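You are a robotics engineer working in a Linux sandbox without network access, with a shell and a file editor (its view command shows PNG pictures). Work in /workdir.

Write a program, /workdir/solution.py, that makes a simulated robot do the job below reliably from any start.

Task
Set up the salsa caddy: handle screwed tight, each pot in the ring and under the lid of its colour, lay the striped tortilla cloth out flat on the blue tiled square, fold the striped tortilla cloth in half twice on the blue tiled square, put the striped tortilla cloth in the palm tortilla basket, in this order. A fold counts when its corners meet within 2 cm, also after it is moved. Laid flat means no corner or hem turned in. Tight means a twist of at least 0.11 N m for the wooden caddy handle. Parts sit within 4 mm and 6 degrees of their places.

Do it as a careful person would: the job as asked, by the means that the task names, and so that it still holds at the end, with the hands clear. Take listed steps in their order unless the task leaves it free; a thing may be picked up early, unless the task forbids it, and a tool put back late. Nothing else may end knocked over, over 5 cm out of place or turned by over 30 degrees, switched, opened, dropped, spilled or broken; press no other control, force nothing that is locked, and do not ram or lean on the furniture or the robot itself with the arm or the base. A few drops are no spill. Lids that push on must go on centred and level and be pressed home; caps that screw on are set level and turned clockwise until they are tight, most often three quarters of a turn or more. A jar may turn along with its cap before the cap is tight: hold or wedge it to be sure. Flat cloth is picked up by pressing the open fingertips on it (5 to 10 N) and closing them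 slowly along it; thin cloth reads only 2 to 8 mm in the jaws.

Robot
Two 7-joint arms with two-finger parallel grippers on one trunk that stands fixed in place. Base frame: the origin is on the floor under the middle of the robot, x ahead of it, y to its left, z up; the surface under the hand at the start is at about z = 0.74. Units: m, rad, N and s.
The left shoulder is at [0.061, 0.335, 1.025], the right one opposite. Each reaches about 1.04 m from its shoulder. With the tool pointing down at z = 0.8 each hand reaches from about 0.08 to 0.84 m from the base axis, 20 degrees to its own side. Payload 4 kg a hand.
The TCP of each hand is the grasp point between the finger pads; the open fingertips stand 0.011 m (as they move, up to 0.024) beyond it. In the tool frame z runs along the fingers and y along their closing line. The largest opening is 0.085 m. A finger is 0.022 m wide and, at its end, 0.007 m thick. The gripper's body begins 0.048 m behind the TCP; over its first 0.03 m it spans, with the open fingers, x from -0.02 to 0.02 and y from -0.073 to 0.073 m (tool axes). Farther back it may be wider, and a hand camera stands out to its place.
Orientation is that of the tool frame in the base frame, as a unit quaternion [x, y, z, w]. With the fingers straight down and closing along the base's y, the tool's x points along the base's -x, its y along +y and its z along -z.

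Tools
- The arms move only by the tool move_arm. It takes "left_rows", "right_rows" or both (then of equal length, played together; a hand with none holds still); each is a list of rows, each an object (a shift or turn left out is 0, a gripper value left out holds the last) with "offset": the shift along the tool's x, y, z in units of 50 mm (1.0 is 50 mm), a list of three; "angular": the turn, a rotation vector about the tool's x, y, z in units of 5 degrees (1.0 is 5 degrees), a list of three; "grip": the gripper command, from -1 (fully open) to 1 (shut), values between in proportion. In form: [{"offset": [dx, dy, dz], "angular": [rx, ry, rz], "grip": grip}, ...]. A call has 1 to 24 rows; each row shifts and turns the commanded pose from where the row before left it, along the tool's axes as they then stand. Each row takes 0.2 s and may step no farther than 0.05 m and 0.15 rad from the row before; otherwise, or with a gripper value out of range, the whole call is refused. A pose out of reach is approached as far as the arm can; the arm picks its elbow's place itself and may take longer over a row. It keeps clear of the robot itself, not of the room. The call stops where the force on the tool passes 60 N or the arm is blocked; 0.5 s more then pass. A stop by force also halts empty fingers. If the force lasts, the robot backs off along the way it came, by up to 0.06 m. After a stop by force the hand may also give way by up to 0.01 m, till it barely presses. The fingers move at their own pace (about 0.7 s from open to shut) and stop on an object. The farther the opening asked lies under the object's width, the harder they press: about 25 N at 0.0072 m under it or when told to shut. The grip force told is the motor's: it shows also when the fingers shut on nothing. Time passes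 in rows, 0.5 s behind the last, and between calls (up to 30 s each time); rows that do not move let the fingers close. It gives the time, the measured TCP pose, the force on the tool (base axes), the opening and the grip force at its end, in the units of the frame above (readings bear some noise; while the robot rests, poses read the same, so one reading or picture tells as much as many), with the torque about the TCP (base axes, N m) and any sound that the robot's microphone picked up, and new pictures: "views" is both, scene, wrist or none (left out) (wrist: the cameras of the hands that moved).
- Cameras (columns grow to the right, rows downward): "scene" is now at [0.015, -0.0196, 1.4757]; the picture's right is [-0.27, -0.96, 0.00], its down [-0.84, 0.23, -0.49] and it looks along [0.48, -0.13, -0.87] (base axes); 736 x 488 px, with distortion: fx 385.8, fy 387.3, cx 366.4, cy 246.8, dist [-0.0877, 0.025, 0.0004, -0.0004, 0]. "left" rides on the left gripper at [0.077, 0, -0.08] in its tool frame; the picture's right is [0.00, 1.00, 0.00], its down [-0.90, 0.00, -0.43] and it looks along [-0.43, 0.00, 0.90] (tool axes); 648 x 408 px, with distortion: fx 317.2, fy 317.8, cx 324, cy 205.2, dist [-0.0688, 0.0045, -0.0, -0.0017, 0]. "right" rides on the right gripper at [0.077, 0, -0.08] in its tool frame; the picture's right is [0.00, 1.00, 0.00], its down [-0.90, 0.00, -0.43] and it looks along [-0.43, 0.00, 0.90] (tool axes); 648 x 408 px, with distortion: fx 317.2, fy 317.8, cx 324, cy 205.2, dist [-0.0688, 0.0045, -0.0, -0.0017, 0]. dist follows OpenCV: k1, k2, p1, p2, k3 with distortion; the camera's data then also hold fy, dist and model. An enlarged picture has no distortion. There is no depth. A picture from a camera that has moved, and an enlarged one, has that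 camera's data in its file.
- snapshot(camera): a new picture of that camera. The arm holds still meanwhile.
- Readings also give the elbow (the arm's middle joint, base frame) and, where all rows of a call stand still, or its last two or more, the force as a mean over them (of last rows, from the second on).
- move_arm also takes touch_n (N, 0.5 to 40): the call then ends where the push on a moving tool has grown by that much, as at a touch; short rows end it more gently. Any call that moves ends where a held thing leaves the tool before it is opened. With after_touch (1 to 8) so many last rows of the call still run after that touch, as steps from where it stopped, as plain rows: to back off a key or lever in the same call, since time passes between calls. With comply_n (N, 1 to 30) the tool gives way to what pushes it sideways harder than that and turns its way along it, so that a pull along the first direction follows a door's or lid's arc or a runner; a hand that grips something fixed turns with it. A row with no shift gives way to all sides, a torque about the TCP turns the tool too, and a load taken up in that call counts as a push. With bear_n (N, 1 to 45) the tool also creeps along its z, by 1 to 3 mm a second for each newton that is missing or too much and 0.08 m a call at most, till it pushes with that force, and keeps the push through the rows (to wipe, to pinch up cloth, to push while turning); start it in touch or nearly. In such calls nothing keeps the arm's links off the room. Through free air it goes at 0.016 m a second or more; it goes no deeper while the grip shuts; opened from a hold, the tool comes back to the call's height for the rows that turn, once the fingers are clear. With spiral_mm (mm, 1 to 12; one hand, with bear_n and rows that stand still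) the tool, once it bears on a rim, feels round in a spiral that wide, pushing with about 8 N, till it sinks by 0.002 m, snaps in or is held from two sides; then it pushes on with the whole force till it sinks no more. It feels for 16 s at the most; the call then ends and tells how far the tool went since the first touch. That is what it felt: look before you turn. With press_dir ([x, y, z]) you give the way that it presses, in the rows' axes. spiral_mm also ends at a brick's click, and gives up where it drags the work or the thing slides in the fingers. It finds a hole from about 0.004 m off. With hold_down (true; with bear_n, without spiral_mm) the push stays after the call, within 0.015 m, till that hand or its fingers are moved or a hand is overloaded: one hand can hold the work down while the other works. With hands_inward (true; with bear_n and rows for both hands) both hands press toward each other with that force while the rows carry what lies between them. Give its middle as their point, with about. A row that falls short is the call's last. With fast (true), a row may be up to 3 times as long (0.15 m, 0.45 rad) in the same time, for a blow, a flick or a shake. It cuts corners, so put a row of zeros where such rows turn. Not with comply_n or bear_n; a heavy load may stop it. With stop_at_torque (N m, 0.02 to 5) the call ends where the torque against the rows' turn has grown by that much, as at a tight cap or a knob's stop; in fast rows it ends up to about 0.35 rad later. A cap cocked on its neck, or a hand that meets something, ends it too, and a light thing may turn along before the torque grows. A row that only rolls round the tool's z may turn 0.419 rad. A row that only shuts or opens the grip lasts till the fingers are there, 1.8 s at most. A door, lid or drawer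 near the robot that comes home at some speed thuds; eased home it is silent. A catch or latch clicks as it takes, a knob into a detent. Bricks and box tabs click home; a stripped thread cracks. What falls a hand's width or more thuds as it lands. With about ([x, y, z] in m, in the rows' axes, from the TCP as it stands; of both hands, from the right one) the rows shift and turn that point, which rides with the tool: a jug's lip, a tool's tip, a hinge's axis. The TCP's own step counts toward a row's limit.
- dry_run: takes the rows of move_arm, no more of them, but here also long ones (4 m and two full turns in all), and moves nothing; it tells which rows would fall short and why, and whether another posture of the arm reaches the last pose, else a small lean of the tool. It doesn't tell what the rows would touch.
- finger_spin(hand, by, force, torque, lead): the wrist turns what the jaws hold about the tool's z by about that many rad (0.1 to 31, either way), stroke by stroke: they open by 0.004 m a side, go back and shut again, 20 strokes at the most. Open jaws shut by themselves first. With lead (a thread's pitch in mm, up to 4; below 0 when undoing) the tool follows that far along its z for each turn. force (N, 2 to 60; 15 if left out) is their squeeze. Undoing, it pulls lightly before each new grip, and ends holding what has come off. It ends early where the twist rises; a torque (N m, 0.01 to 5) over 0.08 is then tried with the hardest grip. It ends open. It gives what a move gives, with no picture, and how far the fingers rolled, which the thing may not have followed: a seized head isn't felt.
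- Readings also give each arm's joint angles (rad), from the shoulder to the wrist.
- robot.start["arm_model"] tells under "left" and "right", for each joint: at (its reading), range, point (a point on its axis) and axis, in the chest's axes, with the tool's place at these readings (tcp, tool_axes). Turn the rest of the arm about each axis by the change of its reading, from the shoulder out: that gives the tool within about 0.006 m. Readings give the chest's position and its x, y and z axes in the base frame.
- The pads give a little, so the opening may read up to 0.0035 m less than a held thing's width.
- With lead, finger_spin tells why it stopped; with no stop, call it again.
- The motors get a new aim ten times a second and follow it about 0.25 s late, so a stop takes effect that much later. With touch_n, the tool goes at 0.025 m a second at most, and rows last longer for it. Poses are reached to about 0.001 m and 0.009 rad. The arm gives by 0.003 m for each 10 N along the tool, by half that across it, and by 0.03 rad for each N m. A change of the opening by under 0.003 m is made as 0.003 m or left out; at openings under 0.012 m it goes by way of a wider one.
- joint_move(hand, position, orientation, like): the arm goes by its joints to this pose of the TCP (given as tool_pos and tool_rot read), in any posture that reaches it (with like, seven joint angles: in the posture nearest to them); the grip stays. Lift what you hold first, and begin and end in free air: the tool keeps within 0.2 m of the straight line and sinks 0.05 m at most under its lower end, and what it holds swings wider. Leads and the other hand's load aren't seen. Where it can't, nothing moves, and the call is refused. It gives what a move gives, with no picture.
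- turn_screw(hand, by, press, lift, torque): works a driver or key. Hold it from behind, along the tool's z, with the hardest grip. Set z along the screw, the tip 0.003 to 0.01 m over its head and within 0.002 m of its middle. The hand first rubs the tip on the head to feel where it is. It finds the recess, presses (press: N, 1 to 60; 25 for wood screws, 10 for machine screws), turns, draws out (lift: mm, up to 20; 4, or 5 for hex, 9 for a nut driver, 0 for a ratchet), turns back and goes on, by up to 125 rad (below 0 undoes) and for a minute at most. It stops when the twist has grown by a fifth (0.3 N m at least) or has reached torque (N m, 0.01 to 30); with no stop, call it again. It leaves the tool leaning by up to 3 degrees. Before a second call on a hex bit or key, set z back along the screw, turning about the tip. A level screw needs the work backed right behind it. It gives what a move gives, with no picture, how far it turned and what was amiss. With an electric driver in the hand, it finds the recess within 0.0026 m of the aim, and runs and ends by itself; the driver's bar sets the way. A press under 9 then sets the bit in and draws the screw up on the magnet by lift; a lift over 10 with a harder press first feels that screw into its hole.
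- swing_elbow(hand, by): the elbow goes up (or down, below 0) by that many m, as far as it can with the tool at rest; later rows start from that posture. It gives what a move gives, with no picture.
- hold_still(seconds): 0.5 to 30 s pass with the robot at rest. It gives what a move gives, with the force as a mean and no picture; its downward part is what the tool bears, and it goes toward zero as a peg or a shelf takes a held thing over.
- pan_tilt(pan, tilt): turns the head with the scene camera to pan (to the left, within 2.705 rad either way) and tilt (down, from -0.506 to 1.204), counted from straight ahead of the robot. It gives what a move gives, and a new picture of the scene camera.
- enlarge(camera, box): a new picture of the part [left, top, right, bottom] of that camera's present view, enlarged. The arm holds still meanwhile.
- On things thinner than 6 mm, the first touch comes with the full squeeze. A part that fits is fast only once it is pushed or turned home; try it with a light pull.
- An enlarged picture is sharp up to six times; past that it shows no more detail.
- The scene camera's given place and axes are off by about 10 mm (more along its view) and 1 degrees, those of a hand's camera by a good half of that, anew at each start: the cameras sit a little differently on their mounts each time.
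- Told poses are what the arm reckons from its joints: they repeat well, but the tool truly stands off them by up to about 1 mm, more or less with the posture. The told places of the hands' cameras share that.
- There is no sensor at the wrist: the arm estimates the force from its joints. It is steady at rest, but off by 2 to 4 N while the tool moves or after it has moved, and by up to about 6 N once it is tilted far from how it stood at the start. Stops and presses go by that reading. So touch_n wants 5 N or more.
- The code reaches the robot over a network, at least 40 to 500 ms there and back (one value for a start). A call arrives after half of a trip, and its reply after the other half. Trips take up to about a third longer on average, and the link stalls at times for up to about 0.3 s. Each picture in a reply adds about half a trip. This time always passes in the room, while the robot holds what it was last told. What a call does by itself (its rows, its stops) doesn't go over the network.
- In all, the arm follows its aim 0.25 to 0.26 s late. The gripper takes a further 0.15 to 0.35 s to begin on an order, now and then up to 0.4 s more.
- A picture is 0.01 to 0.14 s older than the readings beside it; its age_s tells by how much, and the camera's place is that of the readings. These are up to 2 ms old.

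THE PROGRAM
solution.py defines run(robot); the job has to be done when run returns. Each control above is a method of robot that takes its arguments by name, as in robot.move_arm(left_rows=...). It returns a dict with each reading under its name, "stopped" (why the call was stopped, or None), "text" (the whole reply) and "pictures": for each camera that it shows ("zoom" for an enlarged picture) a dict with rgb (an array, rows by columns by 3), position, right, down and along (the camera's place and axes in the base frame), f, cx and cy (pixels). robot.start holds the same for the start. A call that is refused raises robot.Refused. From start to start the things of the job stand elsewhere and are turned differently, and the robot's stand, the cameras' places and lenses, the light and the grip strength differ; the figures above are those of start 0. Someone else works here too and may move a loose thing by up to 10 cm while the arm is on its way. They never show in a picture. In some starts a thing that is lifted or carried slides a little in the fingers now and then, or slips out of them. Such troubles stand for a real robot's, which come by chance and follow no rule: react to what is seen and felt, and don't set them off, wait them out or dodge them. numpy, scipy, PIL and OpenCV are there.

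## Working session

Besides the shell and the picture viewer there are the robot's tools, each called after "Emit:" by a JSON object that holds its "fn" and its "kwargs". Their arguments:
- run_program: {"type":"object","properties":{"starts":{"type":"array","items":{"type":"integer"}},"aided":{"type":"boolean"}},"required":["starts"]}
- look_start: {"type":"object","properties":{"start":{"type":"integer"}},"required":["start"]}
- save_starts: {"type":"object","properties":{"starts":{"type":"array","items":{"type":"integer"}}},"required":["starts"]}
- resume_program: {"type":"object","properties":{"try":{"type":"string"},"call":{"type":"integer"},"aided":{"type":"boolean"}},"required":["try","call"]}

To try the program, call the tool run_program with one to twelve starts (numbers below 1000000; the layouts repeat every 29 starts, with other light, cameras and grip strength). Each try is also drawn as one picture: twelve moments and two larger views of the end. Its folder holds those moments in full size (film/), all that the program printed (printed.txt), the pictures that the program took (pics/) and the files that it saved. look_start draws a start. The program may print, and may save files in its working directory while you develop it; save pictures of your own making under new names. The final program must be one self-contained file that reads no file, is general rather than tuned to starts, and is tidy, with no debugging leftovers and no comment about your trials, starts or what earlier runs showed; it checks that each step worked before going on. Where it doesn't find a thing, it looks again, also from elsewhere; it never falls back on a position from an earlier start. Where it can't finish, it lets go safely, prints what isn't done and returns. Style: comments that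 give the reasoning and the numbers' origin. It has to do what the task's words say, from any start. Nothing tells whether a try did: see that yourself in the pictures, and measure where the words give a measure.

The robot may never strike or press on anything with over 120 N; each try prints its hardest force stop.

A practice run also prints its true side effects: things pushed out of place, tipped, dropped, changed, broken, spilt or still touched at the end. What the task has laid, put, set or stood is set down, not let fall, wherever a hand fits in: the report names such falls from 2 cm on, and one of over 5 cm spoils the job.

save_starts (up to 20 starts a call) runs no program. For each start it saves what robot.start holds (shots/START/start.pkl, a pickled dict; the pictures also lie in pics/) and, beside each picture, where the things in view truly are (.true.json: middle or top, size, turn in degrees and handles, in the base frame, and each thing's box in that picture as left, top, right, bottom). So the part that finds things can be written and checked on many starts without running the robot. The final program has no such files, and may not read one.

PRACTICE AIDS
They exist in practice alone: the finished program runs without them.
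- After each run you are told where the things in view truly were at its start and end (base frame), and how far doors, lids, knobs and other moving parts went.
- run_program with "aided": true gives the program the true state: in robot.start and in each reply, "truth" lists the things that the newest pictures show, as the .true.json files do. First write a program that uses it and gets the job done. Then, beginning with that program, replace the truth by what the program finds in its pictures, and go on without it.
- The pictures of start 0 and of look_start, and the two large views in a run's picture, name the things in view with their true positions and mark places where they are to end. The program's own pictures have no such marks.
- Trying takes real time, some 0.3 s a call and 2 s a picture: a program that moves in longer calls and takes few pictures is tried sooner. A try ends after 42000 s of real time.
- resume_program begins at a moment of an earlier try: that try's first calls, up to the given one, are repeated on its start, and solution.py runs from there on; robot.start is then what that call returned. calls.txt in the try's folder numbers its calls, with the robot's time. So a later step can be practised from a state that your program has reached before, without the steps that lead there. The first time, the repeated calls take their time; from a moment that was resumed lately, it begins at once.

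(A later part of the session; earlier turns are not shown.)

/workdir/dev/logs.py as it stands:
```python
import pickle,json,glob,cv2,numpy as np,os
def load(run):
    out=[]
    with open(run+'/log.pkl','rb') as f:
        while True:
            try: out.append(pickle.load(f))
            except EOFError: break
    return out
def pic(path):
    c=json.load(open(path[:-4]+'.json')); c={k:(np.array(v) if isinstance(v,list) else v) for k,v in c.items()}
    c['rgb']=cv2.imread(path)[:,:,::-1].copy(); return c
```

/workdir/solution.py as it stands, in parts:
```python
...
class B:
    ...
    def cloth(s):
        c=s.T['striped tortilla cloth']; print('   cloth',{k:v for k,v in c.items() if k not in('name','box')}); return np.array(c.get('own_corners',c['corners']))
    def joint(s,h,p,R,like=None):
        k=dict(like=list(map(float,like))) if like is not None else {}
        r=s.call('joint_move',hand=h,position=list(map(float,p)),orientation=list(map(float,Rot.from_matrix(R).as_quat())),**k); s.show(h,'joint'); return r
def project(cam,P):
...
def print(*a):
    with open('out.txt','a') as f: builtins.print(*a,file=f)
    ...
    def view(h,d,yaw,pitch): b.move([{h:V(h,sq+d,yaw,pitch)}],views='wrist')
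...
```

View /workdir/view/m1.png

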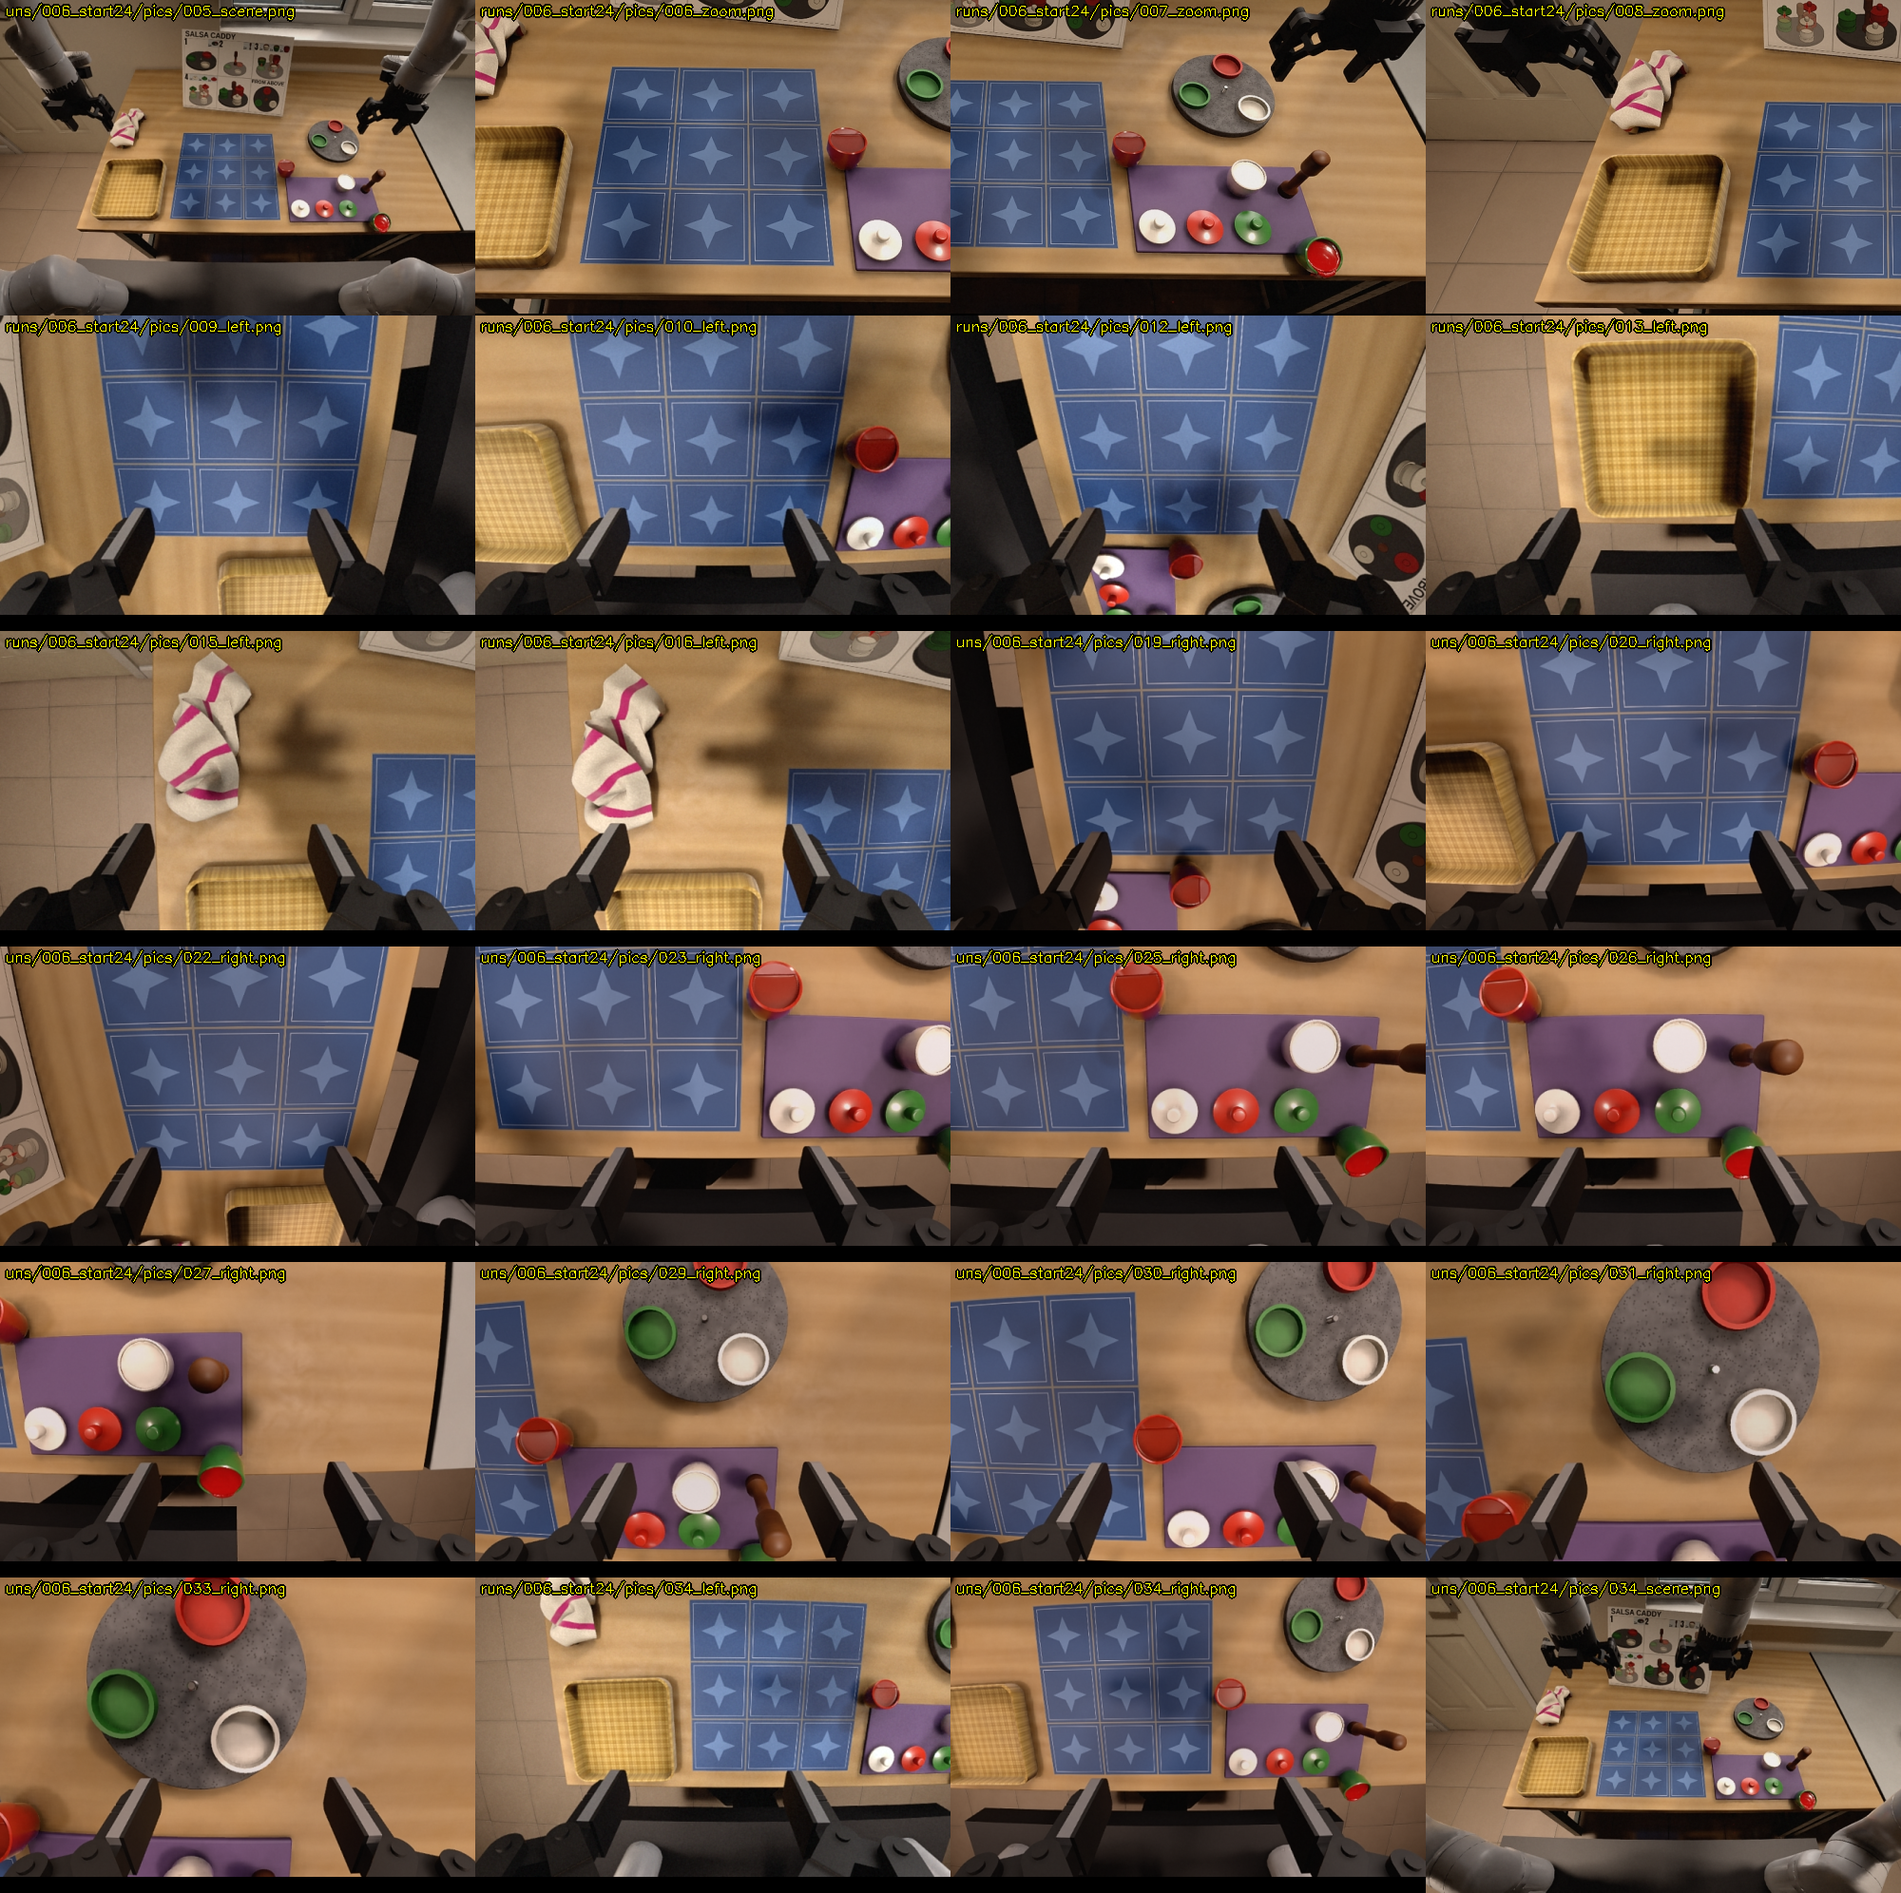

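```bash
cd /workdir; mkdir -p dev/src; cat > dev/src/00_head.py <<'EOF'
"""Set up the salsa caddy, then spread, fold and put away the tortilla cloth."""
import itertools

import cv2
import numpy as np
from scipy import ndimage
from scipy.optimize import least_squares
from scipy.spatial.transform import Rotation

cv2.setNumThreads(1)

TABLE = 0.74                # height of the work top, from the task
UP = np.array([0.0, 0.0, 1.0])
HANDS = ("left", "right")
SIDE = {"left": 1, "right": -1}


class Trouble(Exception):
    """A step did not work; the message says what was seen or felt."""


# ---------------------------------------------------------------- geometry

def unit(v):
    v = np.asarray(v, float)
    return v / np.maximum(np.linalg.norm(v, axis=-1, keepdims=True), 1e-12)


def dist(a, b):
    """Distance in the plane of the table."""
    return float(np.hypot(a[0] - b[0], a[1] - b[1]))


def heading(v):
    return float(np.arctan2(v[1], v[0]))


def toward(angle):
    return np.array([np.cos(angle), np.sin(angle)])


def wrap(angle, period=2 * np.pi):
    return (angle + period / 2) % period - period / 2


def above(xy, height):
    """The point that stands `height` over the table at xy."""
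    xy = np.asarray(xy, float)[..., :2]
    return np.concatenate([xy, np.full(xy.shape[:-1] + (1,), TABLE + height)], axis=-1)


def turned(rotvec):
    return Rotation.from_rotvec(rotvec).as_matrix()


def rotvec_of(matrix):
    return Rotation.from_matrix(matrix).as_rotvec()


def swing(a, b):
    """Rotation vector of the shortest turn that takes direction a to b."""
    axis = np.cross(a, b)
    return unit(axis) * np.arctan2(np.linalg.norm(axis), np.dot(a, b))


class Frame:
    """A place and a turn on the table."""

    def __init__(self, centre, yaw=0.0):
        self.centre, self.yaw = np.array(centre[:2], float), float(yaw)
        self.axes = np.array([toward(yaw), toward(yaw + np.pi / 2)])

    def world(self, local):
        return self.centre + np.asarray(local, float) @ self.axes

    def local(self, point):
        return (np.asarray(point, float)[..., :2] - self.centre) @ self.axes.T


class Chart:
    """A map of a part of the table: rows run along the frame's x, columns along its y."""

    def __init__(self, frame, x_range, y_range, cell):
        self.frame, self.cell = frame, cell
        self.origin = np.array([x_range[0], y_range[0]])
        grid = np.meshgrid(np.arange(*x_range, cell), np.arange(*y_range, cell), indexing="ij")
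        self.xy = frame.world(np.stack(grid, axis=-1)).astype(np.float32)

    def point(self, row_col):
        return self.frame.world(self.origin + np.asarray(row_col, float) * self.cell)

    def index(self, point):
        return (self.frame.local(point) - self.origin) / self.cell

    def read(self, layer, points):
        """Values of a layer of this chart at points of the table; 0 outside it."""
        where = np.moveaxis(self.index(points), -1, 0)
        return ndimage.map_coordinates(layer.astype(np.float32, copy=False), where, order=1)


def disc(radius):
    return cv2.getStructuringElement(cv2.MORPH_ELLIPSE, (2 * radius + 1, 2 * radius + 1))


def opened(mask, radius):
    return cv2.morphologyEx(mask.astype(np.uint8), cv2.MORPH_OPEN, disc(radius)) > 0


def closed(mask, radius):
    return cv2.morphologyEx(mask.astype(np.uint8), cv2.MORPH_CLOSE, disc(radius)) > 0


def grown(mask, radius):
    return cv2.dilate(mask.astype(np.uint8), disc(radius)) > 0


def main_blob(mask, weight=None):
    """The connected part of a mask that holds the most weight (the most cells, if none)."""
    labels, count = ndimage.label(mask)
    if count == 0:
        return mask
    sums = ndimage.sum(mask if weight is None else weight, labels, np.arange(1, count + 1))
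    return labels == 1 + np.argmax(sums)


def outline(mask):
    """(row, column) points round the largest blob of a mask."""
    contours, _ = cv2.findContours(mask.astype(np.uint8), cv2.RETR_EXTERNAL, cv2.CHAIN_APPROX_NONE)
    return max(contours, key=cv2.contourArea)[:, 0, ::-1]


def bounding_box(points, near_yaw=0.0):
    """Smallest rectangle round points: its frame (within 45 degrees of near_yaw) and its sides."""
    _, _, angle = cv2.minAreaRect(np.asarray(points * 1000, np.float32))
    frame = Frame((0, 0), near_yaw + wrap(np.radians(angle) - near_yaw, np.pi / 2))
    local = frame.local(points)
    low, high = local.min(axis=0), local.max(axis=0)
    return Frame(frame.world((low + high) / 2), frame.yaw), high - low


EOF
cat > dev/src/10_camera.py <<'EOF'
# ---------------------------------------------------------------- cameras

# What the open fingers hide of a hand camera's picture (left half, pixels; the right half
# mirrors it), with room for the camera sitting 6 mm off its place.
FINGER_OUTLINE = np.array([[0, 345], [60, 325], [150, 238], [230, 238], [236, 320], [175, 408], [0, 408]])


class View:
    """A picture and the camera that took it. `mount` corrects the told pose of the camera:
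    a shift and a rotation vector, both in the camera's own axes."""

    def __init__(self, picture, camera, mount=np.zeros(6)):
        self.picture, self.camera, self.rgb = picture, camera, picture["rgb"]
        u, _, vt = np.linalg.svd(np.array([picture["right"], picture["down"], picture["along"]]).T)
        self.pos = np.asarray(picture["position"]) + u @ vt @ mount[:3]
        self.rot = u @ vt @ turned(mount[3:])
        self.focal = np.array([picture["f"], picture.get("fy", picture["f"])])
        self.middle = np.array([picture["cx"], picture["cy"]])
        self.lens = np.asarray(picture.get("dist", np.zeros(5)), float)

    def project(self, points):
        local = (np.asarray(points) - self.pos) @ self.rot
        depth = np.maximum(local[..., 2], 1e-3)
        x, y = local[..., 0] / depth, local[..., 1] / depth
        k1, k2, p1, p2, k3 = self.lens
        r2 = np.minimum(x * x + y * y, 3.0)     # the polynomial is void outside the picture
        radial = 1 + r2 * (k1 + r2 * (k2 + r2 * k3))
        bent = (x * radial + 2 * p1 * x * y + p2 * (r2 + 2 * x * x),
                y * radial + 2 * p2 * x * y + p1 * (r2 + 2 * y * y))
        return np.stack(bent, axis=-1) * self.focal + self.middle

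    def at_pixels(self, pixels, image=None):
        """Bilinear samples of the picture (or of a layer made from it); 0 outside it."""
        image = self.rgb.astype(np.float32) if image is None else image
        grid = np.clip(pixels, -9, 9999).astype(np.float32).reshape(len(pixels), -1, 2)
        return cv2.remap(image, grid, None, cv2.INTER_LINEAR).reshape(pixels.shape[:-1] + image.shape[2:])

    def shows(self, pixels):
        """Which pixels lie in the picture and clear of the hand's own fingers."""
        free = np.zeros(self.rgb.shape[:2], np.float32)
        free[2:-2, 2:-2] = 1
        if self.camera != "scene":
            mirrored = FINGER_OUTLINE * [-1, 1] + [free.shape[1], 0]
            cv2.fillPoly(free, [FINGER_OUTLINE, mirrored], 0)
        return self.at_pixels(pixels, free) > 0.99

    def draw(self, chart, height=0.0):
        """The chart as this picture shows it at a height over the table, and where it shows it."""
        pixels = self.project(above(chart.xy, height))
        return self.at_pixels(pixels), self.shows(pixels)


# ---------------------------------------------------------------- the tiled square

SQUARE = 0.35               # side of the tiled square: three by three tiles with a star each
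TILE = SQUARE / 3
STARS = np.array(list(itertools.product((-TILE, 0, TILE), repeat=2)))


def find_square(view):
    """Rough frame of the tiled square: the one large blue patch on the table."""
    chart = Chart(Frame((0, 0)), (0.1, 1.1), (-0.7, 0.7), 0.004)
    rgb, seen = view.draw(chart)
    red, green, blue = np.moveaxis(rgb, -1, 0)
    mask = seen & (blue > 1.25 * red + 3) & (green > 1.03 * red)
    labels, count = ndimage.label(opened(closed(mask, 3), 4))
    for label in range(1, count + 1):
        frame, sides = bounding_box(chart.xy[labels == label])
        if np.all(np.abs(sides - SQUARE) < 0.04):
            return frame
    return None


def star_pixels(view, square):
    """Which of the nine stars the picture shows, and at which pixels."""
    cell, half, search = 0.001, 44, 28
    angles = np.arange(8) * np.pi / 4
    points = np.where(np.arange(8) % 2, 11.5, 35.0)[:, None] * toward(angles).T     # mm, as printed
    fine = np.zeros((8 * (2 * half + 1),) * 2, np.float32)
    cv2.fillPoly(fine, [np.round((points + half + 0.5) * 8 * 16 - 8).astype(np.int32)], 1, shift=4)
    pattern = cv2.resize(fine, None, fx=1 / 8, fy=1 / 8, interpolation=cv2.INTER_AREA)
    found, pixels = [], []
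    for number, star in enumerate(STARS):
        span = (-(half + search) * cell, (half + search + 0.5) * cell)
        chart = Chart(Frame(square.world(star), square.yaw), span, span, cell)
        rgb, seen = view.draw(chart)
        light = np.log(rgb[..., 1] + 8)
        light -= cv2.GaussianBlur(light, (0, 0), 5)        # takes out the arms' shadows
        match = cv2.matchTemplate(light, pattern - cv2.GaussianBlur(pattern, (0, 0), 5), cv2.TM_CCOEFF_NORMED)
        row, col = np.unravel_index(np.argmax(match[1:-1, 1:-1]), match[2:, 2:].shape)
        near = match[row:row + 3, col:col + 3]
        if near[1, 1] < 0.75 or not seen[row + 6:row + 2 * half - 3, col + 6:col + 2 * half - 3].all():
            continue
        shift = [(a - c) / (2 * (a - 2 * b + c)) for a, b, c in (near[:, 1], near[1])]
        found.append(number)
        pixels.append(view.project(above(chart.point(np.add((row, col), shift) + half + 1), 0)))
    return np.array(found, int), np.reshape(pixels, (-1, 2))


def calibrate(views, square):
    """Fit the square's frame and each camera's mount to the stars in the views.
    A hand's mount comes out because it looks from sides that lie half a turn apart."""
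    cameras = ("scene",) + HANDS
    # How far the task says the mounts are off: 10 mm and 1 degree, the hands' a good half of it.
    spread = np.concatenate([np.repeat([0.01, 0.018], 3) * scale for scale in (1, 0.6, 0.6)])

    def unpack(x):
        return Frame(x[:2], x[2]), dict(zip(cameras, x[3:].reshape(3, 6)))

    def misfit(x, sightings):
        frame, mounts = unpack(x)
        errors = [(View(v.picture, v.camera, mounts[v.camera]).project(above(frame.world(STARS[found]), 0))
                   - pixels).ravel() for v, (found, pixels) in zip(views, sightings)]
        return np.concatenate(errors + [x[3:] / spread])

    x = np.concatenate([square.centre, [square.yaw], np.zeros(18)])
    for _ in range(2):
        square, mounts = unpack(x)
        sightings = [star_pixels(View(v.picture, v.camera, mounts[v.camera]), square) for v in views]
        x = least_squares(misfit, x, args=(sightings,), loss="soft_l1", f_scale=2.0, x_scale=0.01).x
    counts = [len(found) for found, _ in sightings]
    return unpack(x) + (counts, misfit(x, sightings)[:-18])


EOF
cat > dev/build.py <<'EOF'
import glob,sys
def source(extra=()):
    return ''.join(open(f).read() for f in sorted(glob.glob('/workdir/dev/src/*.py'))).rstrip('\n')+'\n'+''.join('\n'+open(f).read() for f in extra)
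if __name__=='__main__':
    open('/workdir/dev/sol.py','w').write(source())
    open('/workdir/solution.py','w').write(source(sys.argv[1:]))
    compile(open('/workdir/solution.py').read(),'solution.py','exec')
EOF
cat > dev/t_cal.py <<'EOF'
import sys,time; sys.path.insert(0,'/workdir/dev')
import build; exec(build.source())
from logs import *
np.set_printoptions(precision=1,suppress=True,linewidth=200)
for run in sorted(glob.glob('/workdir/runs/006_*')):
    P=sorted(glob.glob(run+'/pics/*.png'))[3:]
    T={}
    for n,name,r in load(run):
        for x in r.get('truth',[]): T[x['name']]=x
    cam=lambda p:{'zoom':'scene'}.get(p.split('_')[-1][:-4],p.split('_')[-1][:-4])
    V=[View(pic(p),cam(p)) for p in P]
    t=time.time(); sq=find_square(V[0]); s2,m,counts,res=calibrate([V[i] for i in (1,4,5,6,10,11,12,21,22)],sq)
    tr=np.array(T['blue tiled square']['top'][:2])
    print(run[-7:],(sq.centre-tr)*1e3,(s2.centre-tr)*1e3,round(np.degrees(s2.yaw),2),counts,res.std().round(2),m['right']*1e3,round(time.time()-t,1))
    pickle.dump((s2.centre,s2.yaw,m,T),open(run+'/cal.pkl','wb'))
ch=Chart(s2,(-.2,.2),(-.2,.2),0.0005); v=V[22]
cv2.imwrite('/workdir/view/a.png',View(v.picture,v.camera,m[v.camera]).draw(ch)[0][:,:,::-1])
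EOF
python3 dev/t_cal.py
```

```text
start11 [15.  8.] [15.  8.] 0.0 [0, 0, 0, 0, 0, 0, 0, 0, 0] nan [0. 0. 0. 0. 0. 0.] 0.5
start15 [ 1. -2.] [ 1. -2.] 0.0 [0, 0, 0, 0, 0, 0, 0, 0, 0] nan [0. 0. 0. 0. 0. 0.] 0.5
start16 [ -1. -10.] [ 0.2 -0.2] 0.03 [0, 0, 0, 0, 0, 0, 0, 0, 0] nan [0. 0. 0. 0. 0. 0.] 0.7
start18 [27. -4.] [27. -4.] -1.12 [0, 0, 0, 0, 0, 0, 0, 0, 0] nan [0. 0. 0. 0. 0. 0.] 0.5
_start2 [33. 30.] [33. 30.] 0.77 [0, 0, 0, 0, 0, 0, 0, 0, 0] nan [0. 0. 0. 0. 0. 0.] 0.5
start24 [5. 6.] [0.3 0.3] -0.02 [0, 0, 0, 0, 0, 0, 0, 0, 0] nan [0. 0. 0. 0. 0. 0.] 0.7
start25 [-6.5 -2.8] [-6.5 -2.8] -1.12 [0, 0, 0, 0, 0, 0, 0, 0, 0] nan [0. 0. 0. 0. 0. 0.] 0.5
start27 [-36.1  -0.6] [-23.8   4.3] -0.92 [0, 0, 0, 0, 0, 0, 0, 0, 0] nan [0. 0. 0. 0. 0. 0.] 0.7
start28 [17. 14.] [17. 14.] 0.0 [0, 0, 0, 0, 0, 0, 0, 0, 0] nan [0. 0. 0. 0. 0. 0.] 0.5
_start5 [-9.3 14.4] [-9.3 14.4] -0.95 [0, 0, 0, 0, 0, 0, 0, 0, 0] nan [0. 0. 0. 0. 0. 0.] 0.5
_start7 [-5. 20.] [ 0.5 -0.1] 0.21 [0, 0, 0, 0, 0, 0, 0, 0, 0] nan [-0. -0.  0.  0. -0. -0.] 0.7
_start8 [2.7 8.6] [2.7 8.6] 1.27 [0, 0, 0, 0, 0, 0, 0, 0, 0] nan [0. 0. 0. 0. 0. 0.] 0.5
numpy/_core/_methods.py:222: RuntimeWarning: Degrees of freedom <= 0 for slice
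  ret = _var(a, axis=axis, dtype=dtype, out=out, ddof=ddof,
numpy/_core/_methods.py:180: RuntimeWarning: invalid value encountered in divide
  arrmean = um.true_divide(arrmean, div, out=arrmean,
numpy/_core/_methods.py:214: RuntimeWarning: invalid value encountered in scalar divide
  ret = ret.dtype.type(ret / rcount)
[ WARN:0@9.821] global loadsave.cpp:1063 imwrite_ Unsupported depth image for selected encoder is fallbacked to CV_8U.
```

View /workdir/view/a.png

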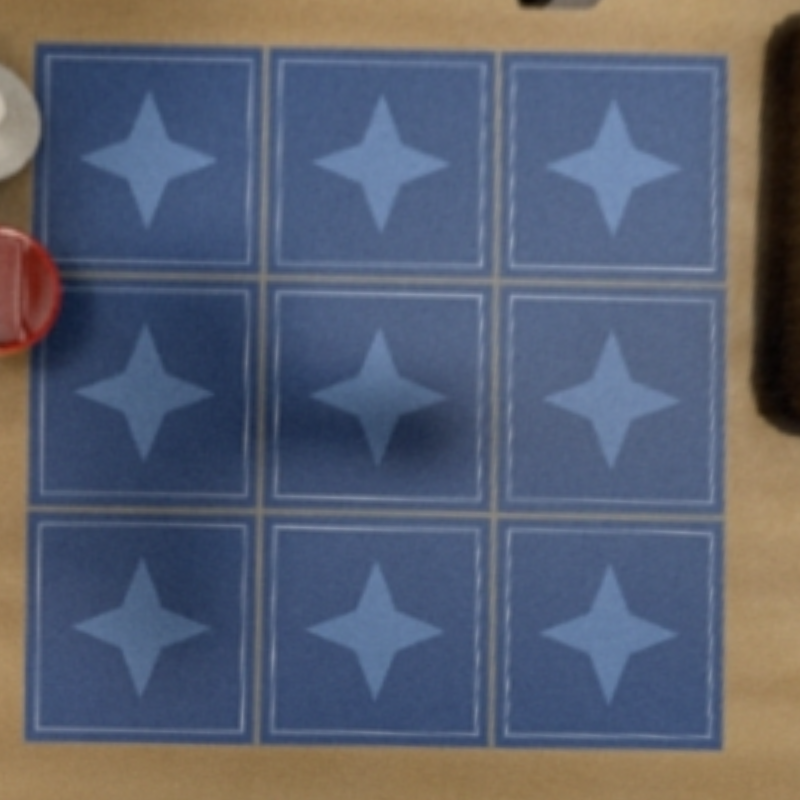

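```bash
cd /workdir; sed -i 's/11.5, 35.0/13.4, 35.0/; s/cell, half, search = 0.001, 44, 28/cell, half, search = 0.001, 44, 55/' dev/src/10_camera.py; python3 dev/t_cal.py 2>&1 | grep -v WARN
```

```text
start11 [15.  8.] [-0.4  0.6] -0.01 [7, 4, 4, 4, 4, 4, 4, 7, 6] 0.33 [-3.  -3.3  4.2 -8.3  5.4  4.1] 1.0
start15 [ 1. -2.] [0.1 1.2] 0.07 [7, 4, 4, 4, 4, 4, 4, 6, 6] 0.55 [ 0.  -2.5  4.1 -8.5  6.2 10.8] 0.8
start16 [ -1. -10.] [ 0.  -0.3] -0.09 [9, 4, 4, 4, 4, 4, 4, 7, 7] 0.11 [ 2.3 -6.4 -7.4  4.7 -4.  -1.4] 0.8
start18 [27. -4.] [-0.2  0.4] -0.1 [9, 4, 4, 3, 3, 4, 4, 6, 6] 0.36 [ 3.6 -2.3  3.7  0.9 -4.1  3.7] 0.8
_start2 [33. 30.] [0.1 0.3] 0.08 [0, 4, 3, 3, 3, 3, 4, 5, 4] 0.28 [ 3.5  0.4  4.4 -3.2 -3.8  1.7] 0.8
start24 [5. 6.] [ 0.3 -0.1] 0.08 [9, 4, 4, 4, 4, 4, 4, 7, 7] 0.14 [-1.3 -1.5 -2.7  5.5 -6.6  6.3] 0.8
start25 [-6.5 -2.8] [-0.  -0.4] -0.05 [7, 3, 2, 3, 3, 2, 3, 6, 5] 0.26 [ 0.1 -7.2  3.4 -5.8  4.4 -1.1] 0.8
start27 [-36.1  -0.6] [0.4 1. ] -0.11 [6, 4, 3, 3, 3, 3, 4, 5, 4] 0.45 [ 3.3 -4.9  7.8  1.8  8.4 -0.7] 0.8
start28 [17. 14.] [0.5 0.2] 0.08 [8, 4, 4, 4, 4, 4, 4, 7, 6] 0.26 [-0.1 -0.5  7.5 -4.8 -1.8 -0.6] 0.8
_start5 [-9.3 14.4] [0.  0.9] -0.28 [8, 4, 3, 3, 3, 3, 4, 6, 6] 0.24 [ 1.1  6.6 -3.6 -4.8 11.1 -1. ] 0.8
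_start7 [-5. 20.] [0.3 0. ] -0.01 [8, 4, 3, 3, 3, 3, 4, 6, 6] 0.13 [-0.2  5.3 -5.6 -0.3  4.   7.7] 0.8
_start8 [2.7 8.6] [0.4 0.6] 0.29 [9, 4, 4, 4, 4, 4, 4, 7, 7] 0.27 [-0.7 -3.2  1.9 -7.3 -5.9  0.7] 0.7
```

```bash
cd /workdir; python3 - <<'EOF'
import re
s=open('dev/src/10_camera.py').read()
s=s.replace("""        if near[1, 1] < 0.75 or not seen[row + 6:row + 2 * half - 3, col + 6:col + 2 * half - 3].all():
            continue
""","""        tips = np.round(points + (row, col) + half + 1).astype(int)
        if near[1, 1] < 0.75 or not seen[tips[:, 0], tips[:, 1]].all():
            continue
""").replace("cell, half, search = 0.001, 44, 55","cell, half, search = 0.001, 37, 55")
open('dev/src/10_camera.py','w').write(s)
EOF
cat > dev/t_cal2.py <<'EOF'
import sys,time; sys.path.insert(0,'/workdir/dev')
import build; exec(build.source())
from logs import *
np.set_printoptions(precision=2,suppress=True,linewidth=200)
M=np.zeros((408,648),np.float32)
for run in sorted(glob.glob('/workdir/runs/006_*')):
    P=sorted(glob.glob(run+'/pics/*.png'))[3:]
    c,y,m,T=pickle.load(open(run+'/cal.pkl','rb')); sq=Frame(T['blue tiled square']['top'])
    for h in HANDS:
        V=[View(pic(p),h,m[h]) for p in P if h in p.split('/')[-1]]
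        M=np.maximum(M,(np.max([v.rgb.max(axis=2) for v in V],axis=0)<100))
        S=[star_pixels(v,sq) for v in V]
        VS=[(v,s) for v,s in zip(V,S) if len(s[0])>=3]
        def mis(x,lens,perview):
            E=[]
            for v,(f,px) in VS:
                w=View(v.picture,h,x[:6])
                if lens: w.focal=w.focal*(1+x[6]); w.lens=w.lens+[x[7],0,0,0,0]; w.middle=w.middle+x[8:10]*100
                e=w.project(above(sq.world(STARS[f]),0))-px
                if perview: e=e-e.mean(0)*.9
                E.append(e.ravel())
            return np.concatenate(E)
        r=[least_squares(mis,np.r_[m[h],0,0,0,0],args=a,x_scale=.01) for a in((0,0),(0,1),(1,0),(1,1))]
        print(run[-7:],h,[len(s[0]) for s in S],np.array([x.fun.std() for x in r]),r[3].x[6:]*100,(r[0].x[:6]-m[h])*1e3)
im=np.dstack([M*255]*3).astype(np.uint8); cv2.polylines(im,[FINGER_OUTLINE,FINGER_OUTLINE*[-1,1]+[648,0]],True,(0,0,255)); cv2.imwrite('/workdir/view/a.png',im)
EOF
python3 dev/t_cal.py 2>&1 | grep -v WARN | cut -c1-90; python3 dev/t_cal2.py
```

```text
start11 [15.  8.] [-0.4  0.6] -0.01 [8, 4, 4, 4, 4, 4, 4, 8, 7] 0.32 [-3.  -3.3  4.2 -8.4 
start15 [ 1. -2.] [0.1 1.2] 0.09 [8, 4, 4, 4, 4, 4, 4, 7, 7] 0.53 [-0.1 -2.4  4.1 -8.3  6.
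start16 [ -1. -10.] [ 0.  -0.3] -0.09 [9, 4, 4, 4, 4, 4, 4, 8, 8] 0.11 [ 2.3 -6.4 -7.4  4.
start18 [27. -4.] [-0.2  0.4] -0.14 [9, 4, 4, 4, 4, 4, 4, 8, 8] 0.36 [ 3.5 -2.5  3.4 -0.  
_start2 [33. 30.] [0.1 0.3] 0.08 [0, 4, 3, 3, 3, 3, 4, 6, 5] 0.27 [ 3.5  0.4  4.4 -3.2 -3.
start24 [5. 6.] [ 0.3 -0.1] 0.08 [9, 4, 4, 4, 4, 4, 4, 8, 8] 0.14 [-1.3 -1.5 -2.7  5.5 -6.
start25 [-6.5 -2.8] [-0.  -0.3] -0.03 [7, 3, 3, 3, 3, 3, 3, 7, 6] 0.26 [ 0.4 -7.3  3.3 -6.
start27 [-36.1  -0.6] [0.4 1. ] -0.09 [8, 4, 3, 3, 3, 3, 4, 6, 6] 0.43 [ 3.1 -4.8  7.7  2.
start28 [17. 14.] [0.5 0.2] 0.08 [8, 4, 4, 4, 4, 4, 4, 8, 7] 0.25 [-0.1 -0.6  7.5 -5.  -1.
_start5 [-9.3 14.4] [0.  0.9] -0.28 [8, 4, 3, 3, 3, 3, 4, 7, 7] 0.23 [ 1.   6.6 -3.6 -4.8 
_start7 [-5. 20.] [0.3 0. ] -0.0 [8, 4, 3, 3, 3, 3, 4, 7, 7] 0.12 [-0.3  5.3 -5.7 -0.4  4.
_start8 [2.7 8.6] [0.4 0.6] 0.29 [9, 4, 4, 4, 4, 4, 4, 8, 8] 0.27 [-0.7 -3.3  1.9 -7.5 -6.
start11 left [4, 4, 4, 2, 1, 1, 8] [0.19 0.05 0.17 0.04] [-0.07  0.06 -1.02 -1.13] [-0.72 -0.27 -0.18 -0.22  2.65 -0.34]
start11 right [4, 4, 4, 5, 2, 0, 0, 0, 3, 0, 0, 7] [0.65 0.11 0.64 0.1 ] [-0.06 -0.06 -0.79 -1.5 ] [-0.16 -0.28 -0.14 -0.07  1.18  1.48]
start15 left [4, 4, 4, 2, 1, 1, 7] [0.74 0.1  0.74 0.1 ] [ 0.03 -0.11 -0.75 -0.17] [-0.5  -0.51 -0.24 -1.37  2.71  1.12]
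start15 right [4, 4, 4, 6, 3, 0, 0, 0, 2, 0, 0, 7] [0.91 0.17 0.91 0.17] [-0.09 -0.15 -1.18 -0.18] [ 1.12  0.71  1.07  1.4  -1.01  0.76]
start16 left [4, 4, 4, 2, 1, 1, 8] [0.15 0.05 0.14 0.04] [-0.1   0.12 -0.4  -0.97] [ 0.33 -0.45 -0.15 -1.43 -0.95 -1.51]
start16 right [4, 4, 4, 6, 4, 2, 0, 0, 3, 1, 0, 8] [0.22 0.06 0.21 0.05] [-0.04 -0.07 -0.2  -0.76] [-0.13 -0.24 -0.33 -0.33  0.04 -1.14]
start18 left [4, 4, 4, 2, 1, 1, 8] [0.13 0.06 0.13 0.06] [-0.05 -0.11 -0.74  0.28] [-0.06 -0.5  -0.08 -1.29  1.09 -2.27]
start18 right [4, 4, 4, 6, 3, 0, 0, 0, 3, 1, 0, 8] [0.62 0.15 0.61 0.15] [-0.01  0.04 -0.44 -1.84] [ 0.21  0.08 -0.24  1.    0.27 -0.99]
_start2 left [4, 3, 3, 2, 1, 1, 6] [0.43 0.07 0.41 0.06] [ 0.12  0.19 -0.79 -1.75] [-0.24  0.1   0.21  0.45  0.91  1.13]
_start2 right [3, 3, 4, 4, 1, 0, 0, 0, 2, 0, 0, 5] [0.13 0.05 0.12 0.04] [-0.26  0.04 -1.1  -0.93] [ 0.29 -0.35  0.28 -1.05 -0.77  1.08]
start24 left [4, 4, 4, 2, 1, 1, 8] [0.2  0.07 0.19 0.06] [ 0.13  0.07 -0.6  -0.37] [ 0.75  0.16 -0.32  0.12 -2.24  1.21]
start24 right [4, 4, 4, 6, 4, 1, 0, 0, 3, 0, 0, 8] [0.31 0.07 0.3  0.06] [-0.1  -0.1  -0.72 -0.41] [-0.13 -0.68 -0.62 -2.29 -0.23  1.86]
start25 left [3, 3, 3, 2, 1, 1, 7] [0.41 0.11 0.39 0.11] [-0.46 -0.22 -0.14  2.59] [ 0.69 -0.08 -0.38 -0.31 -2.22 -0.67]
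start25 right [3, 3, 3, 5, 3, 1, 0, 0, 2, 0, 0, 6] [0.18 0.08 0.17 0.07] [-0.14  0.07 -0.25 -1.07] [ 0.   -0.34 -0.12 -0.91 -0.25 -0.96]
start27 left [4, 3, 3, 2, 1, 1, 6] [0.77 0.12 0.76 0.11] [ 0.49 -0.02  0.05 -1.3 ] [-0.87 -1.46  0.25 -4.46  4.13 -1.03]
start27 right [3, 3, 4, 4, 2, 1, 0, 0, 2, 1, 0, 6] [0.73 0.12 0.7  0.11] [-0.05 -0.05 -1.36 -0.91] [-0.23 -0.24  0.15 -0.51  2.18 -1.64]
start28 left [4, 4, 4, 2, 1, 1, 8] [0.33 0.09 0.33 0.08] [-0.03  0.07 -1.06 -1.19] [ 0.43 -0.19 -0.09 -1.04 -1.12  1.65]
start28 right [4, 4, 4, 5, 3, 0, 0, 0, 3, 1, 0, 7] [0.41 0.09 0.4  0.08] [ 0.01 -0.17 -0.34 -0.71] [ 0.78 -0.46  0.25 -2.16 -1.96  0.61]
_start5 left [4, 3, 3, 2, 1, 1, 7] [0.44 0.13 0.41 0.12] [ 0.48 -0.23 -1.16 -2.59] [-1.39 -1.61  0.18 -4.64  5.63 -4.32]
_start5 right [3, 3, 4, 5, 3, 1, 0, 0, 3, 1, 0, 7] [0.5  0.11 0.46 0.1 ] [-0.36 -0.01 -1.06 -0.41] [ 0.02  1.78  0.4   5.22  2.18 -4.97]
_start7 left [4, 3, 3, 2, 1, 1, 7] [0.19 0.05 0.19 0.04] [-0.3  -0.12 -1.28  0.35] [ 0.11 -0.53 -0.32 -1.93 -0.14 -0.27]
_start7 right [3, 3, 4, 5, 3, 1, 0, 0, 3, 1, 0, 7] [0.29 0.06 0.27 0.06] [ 0.09  0.01 -0.18 -0.53] [-0.26  0.01 -0.27 -0.24  0.92 -0.31]
_start8 left [4, 4, 4, 2, 1, 1, 8] [0.39 0.09 0.38 0.08] [-0.03 -0.07 -1.06 -1.28] [ 0.    0.45 -0.21  1.1  -0.12  4.83]
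_start8 right [4, 4, 4, 6, 3, 1, 0, 0, 3, 0, 0, 8] [0.49 0.08 0.48 0.08] [-0.06  0.06 -0.84 -0.41] [ 0.78 -1.15  0.21 -4.19 -1.8   4.04]
```

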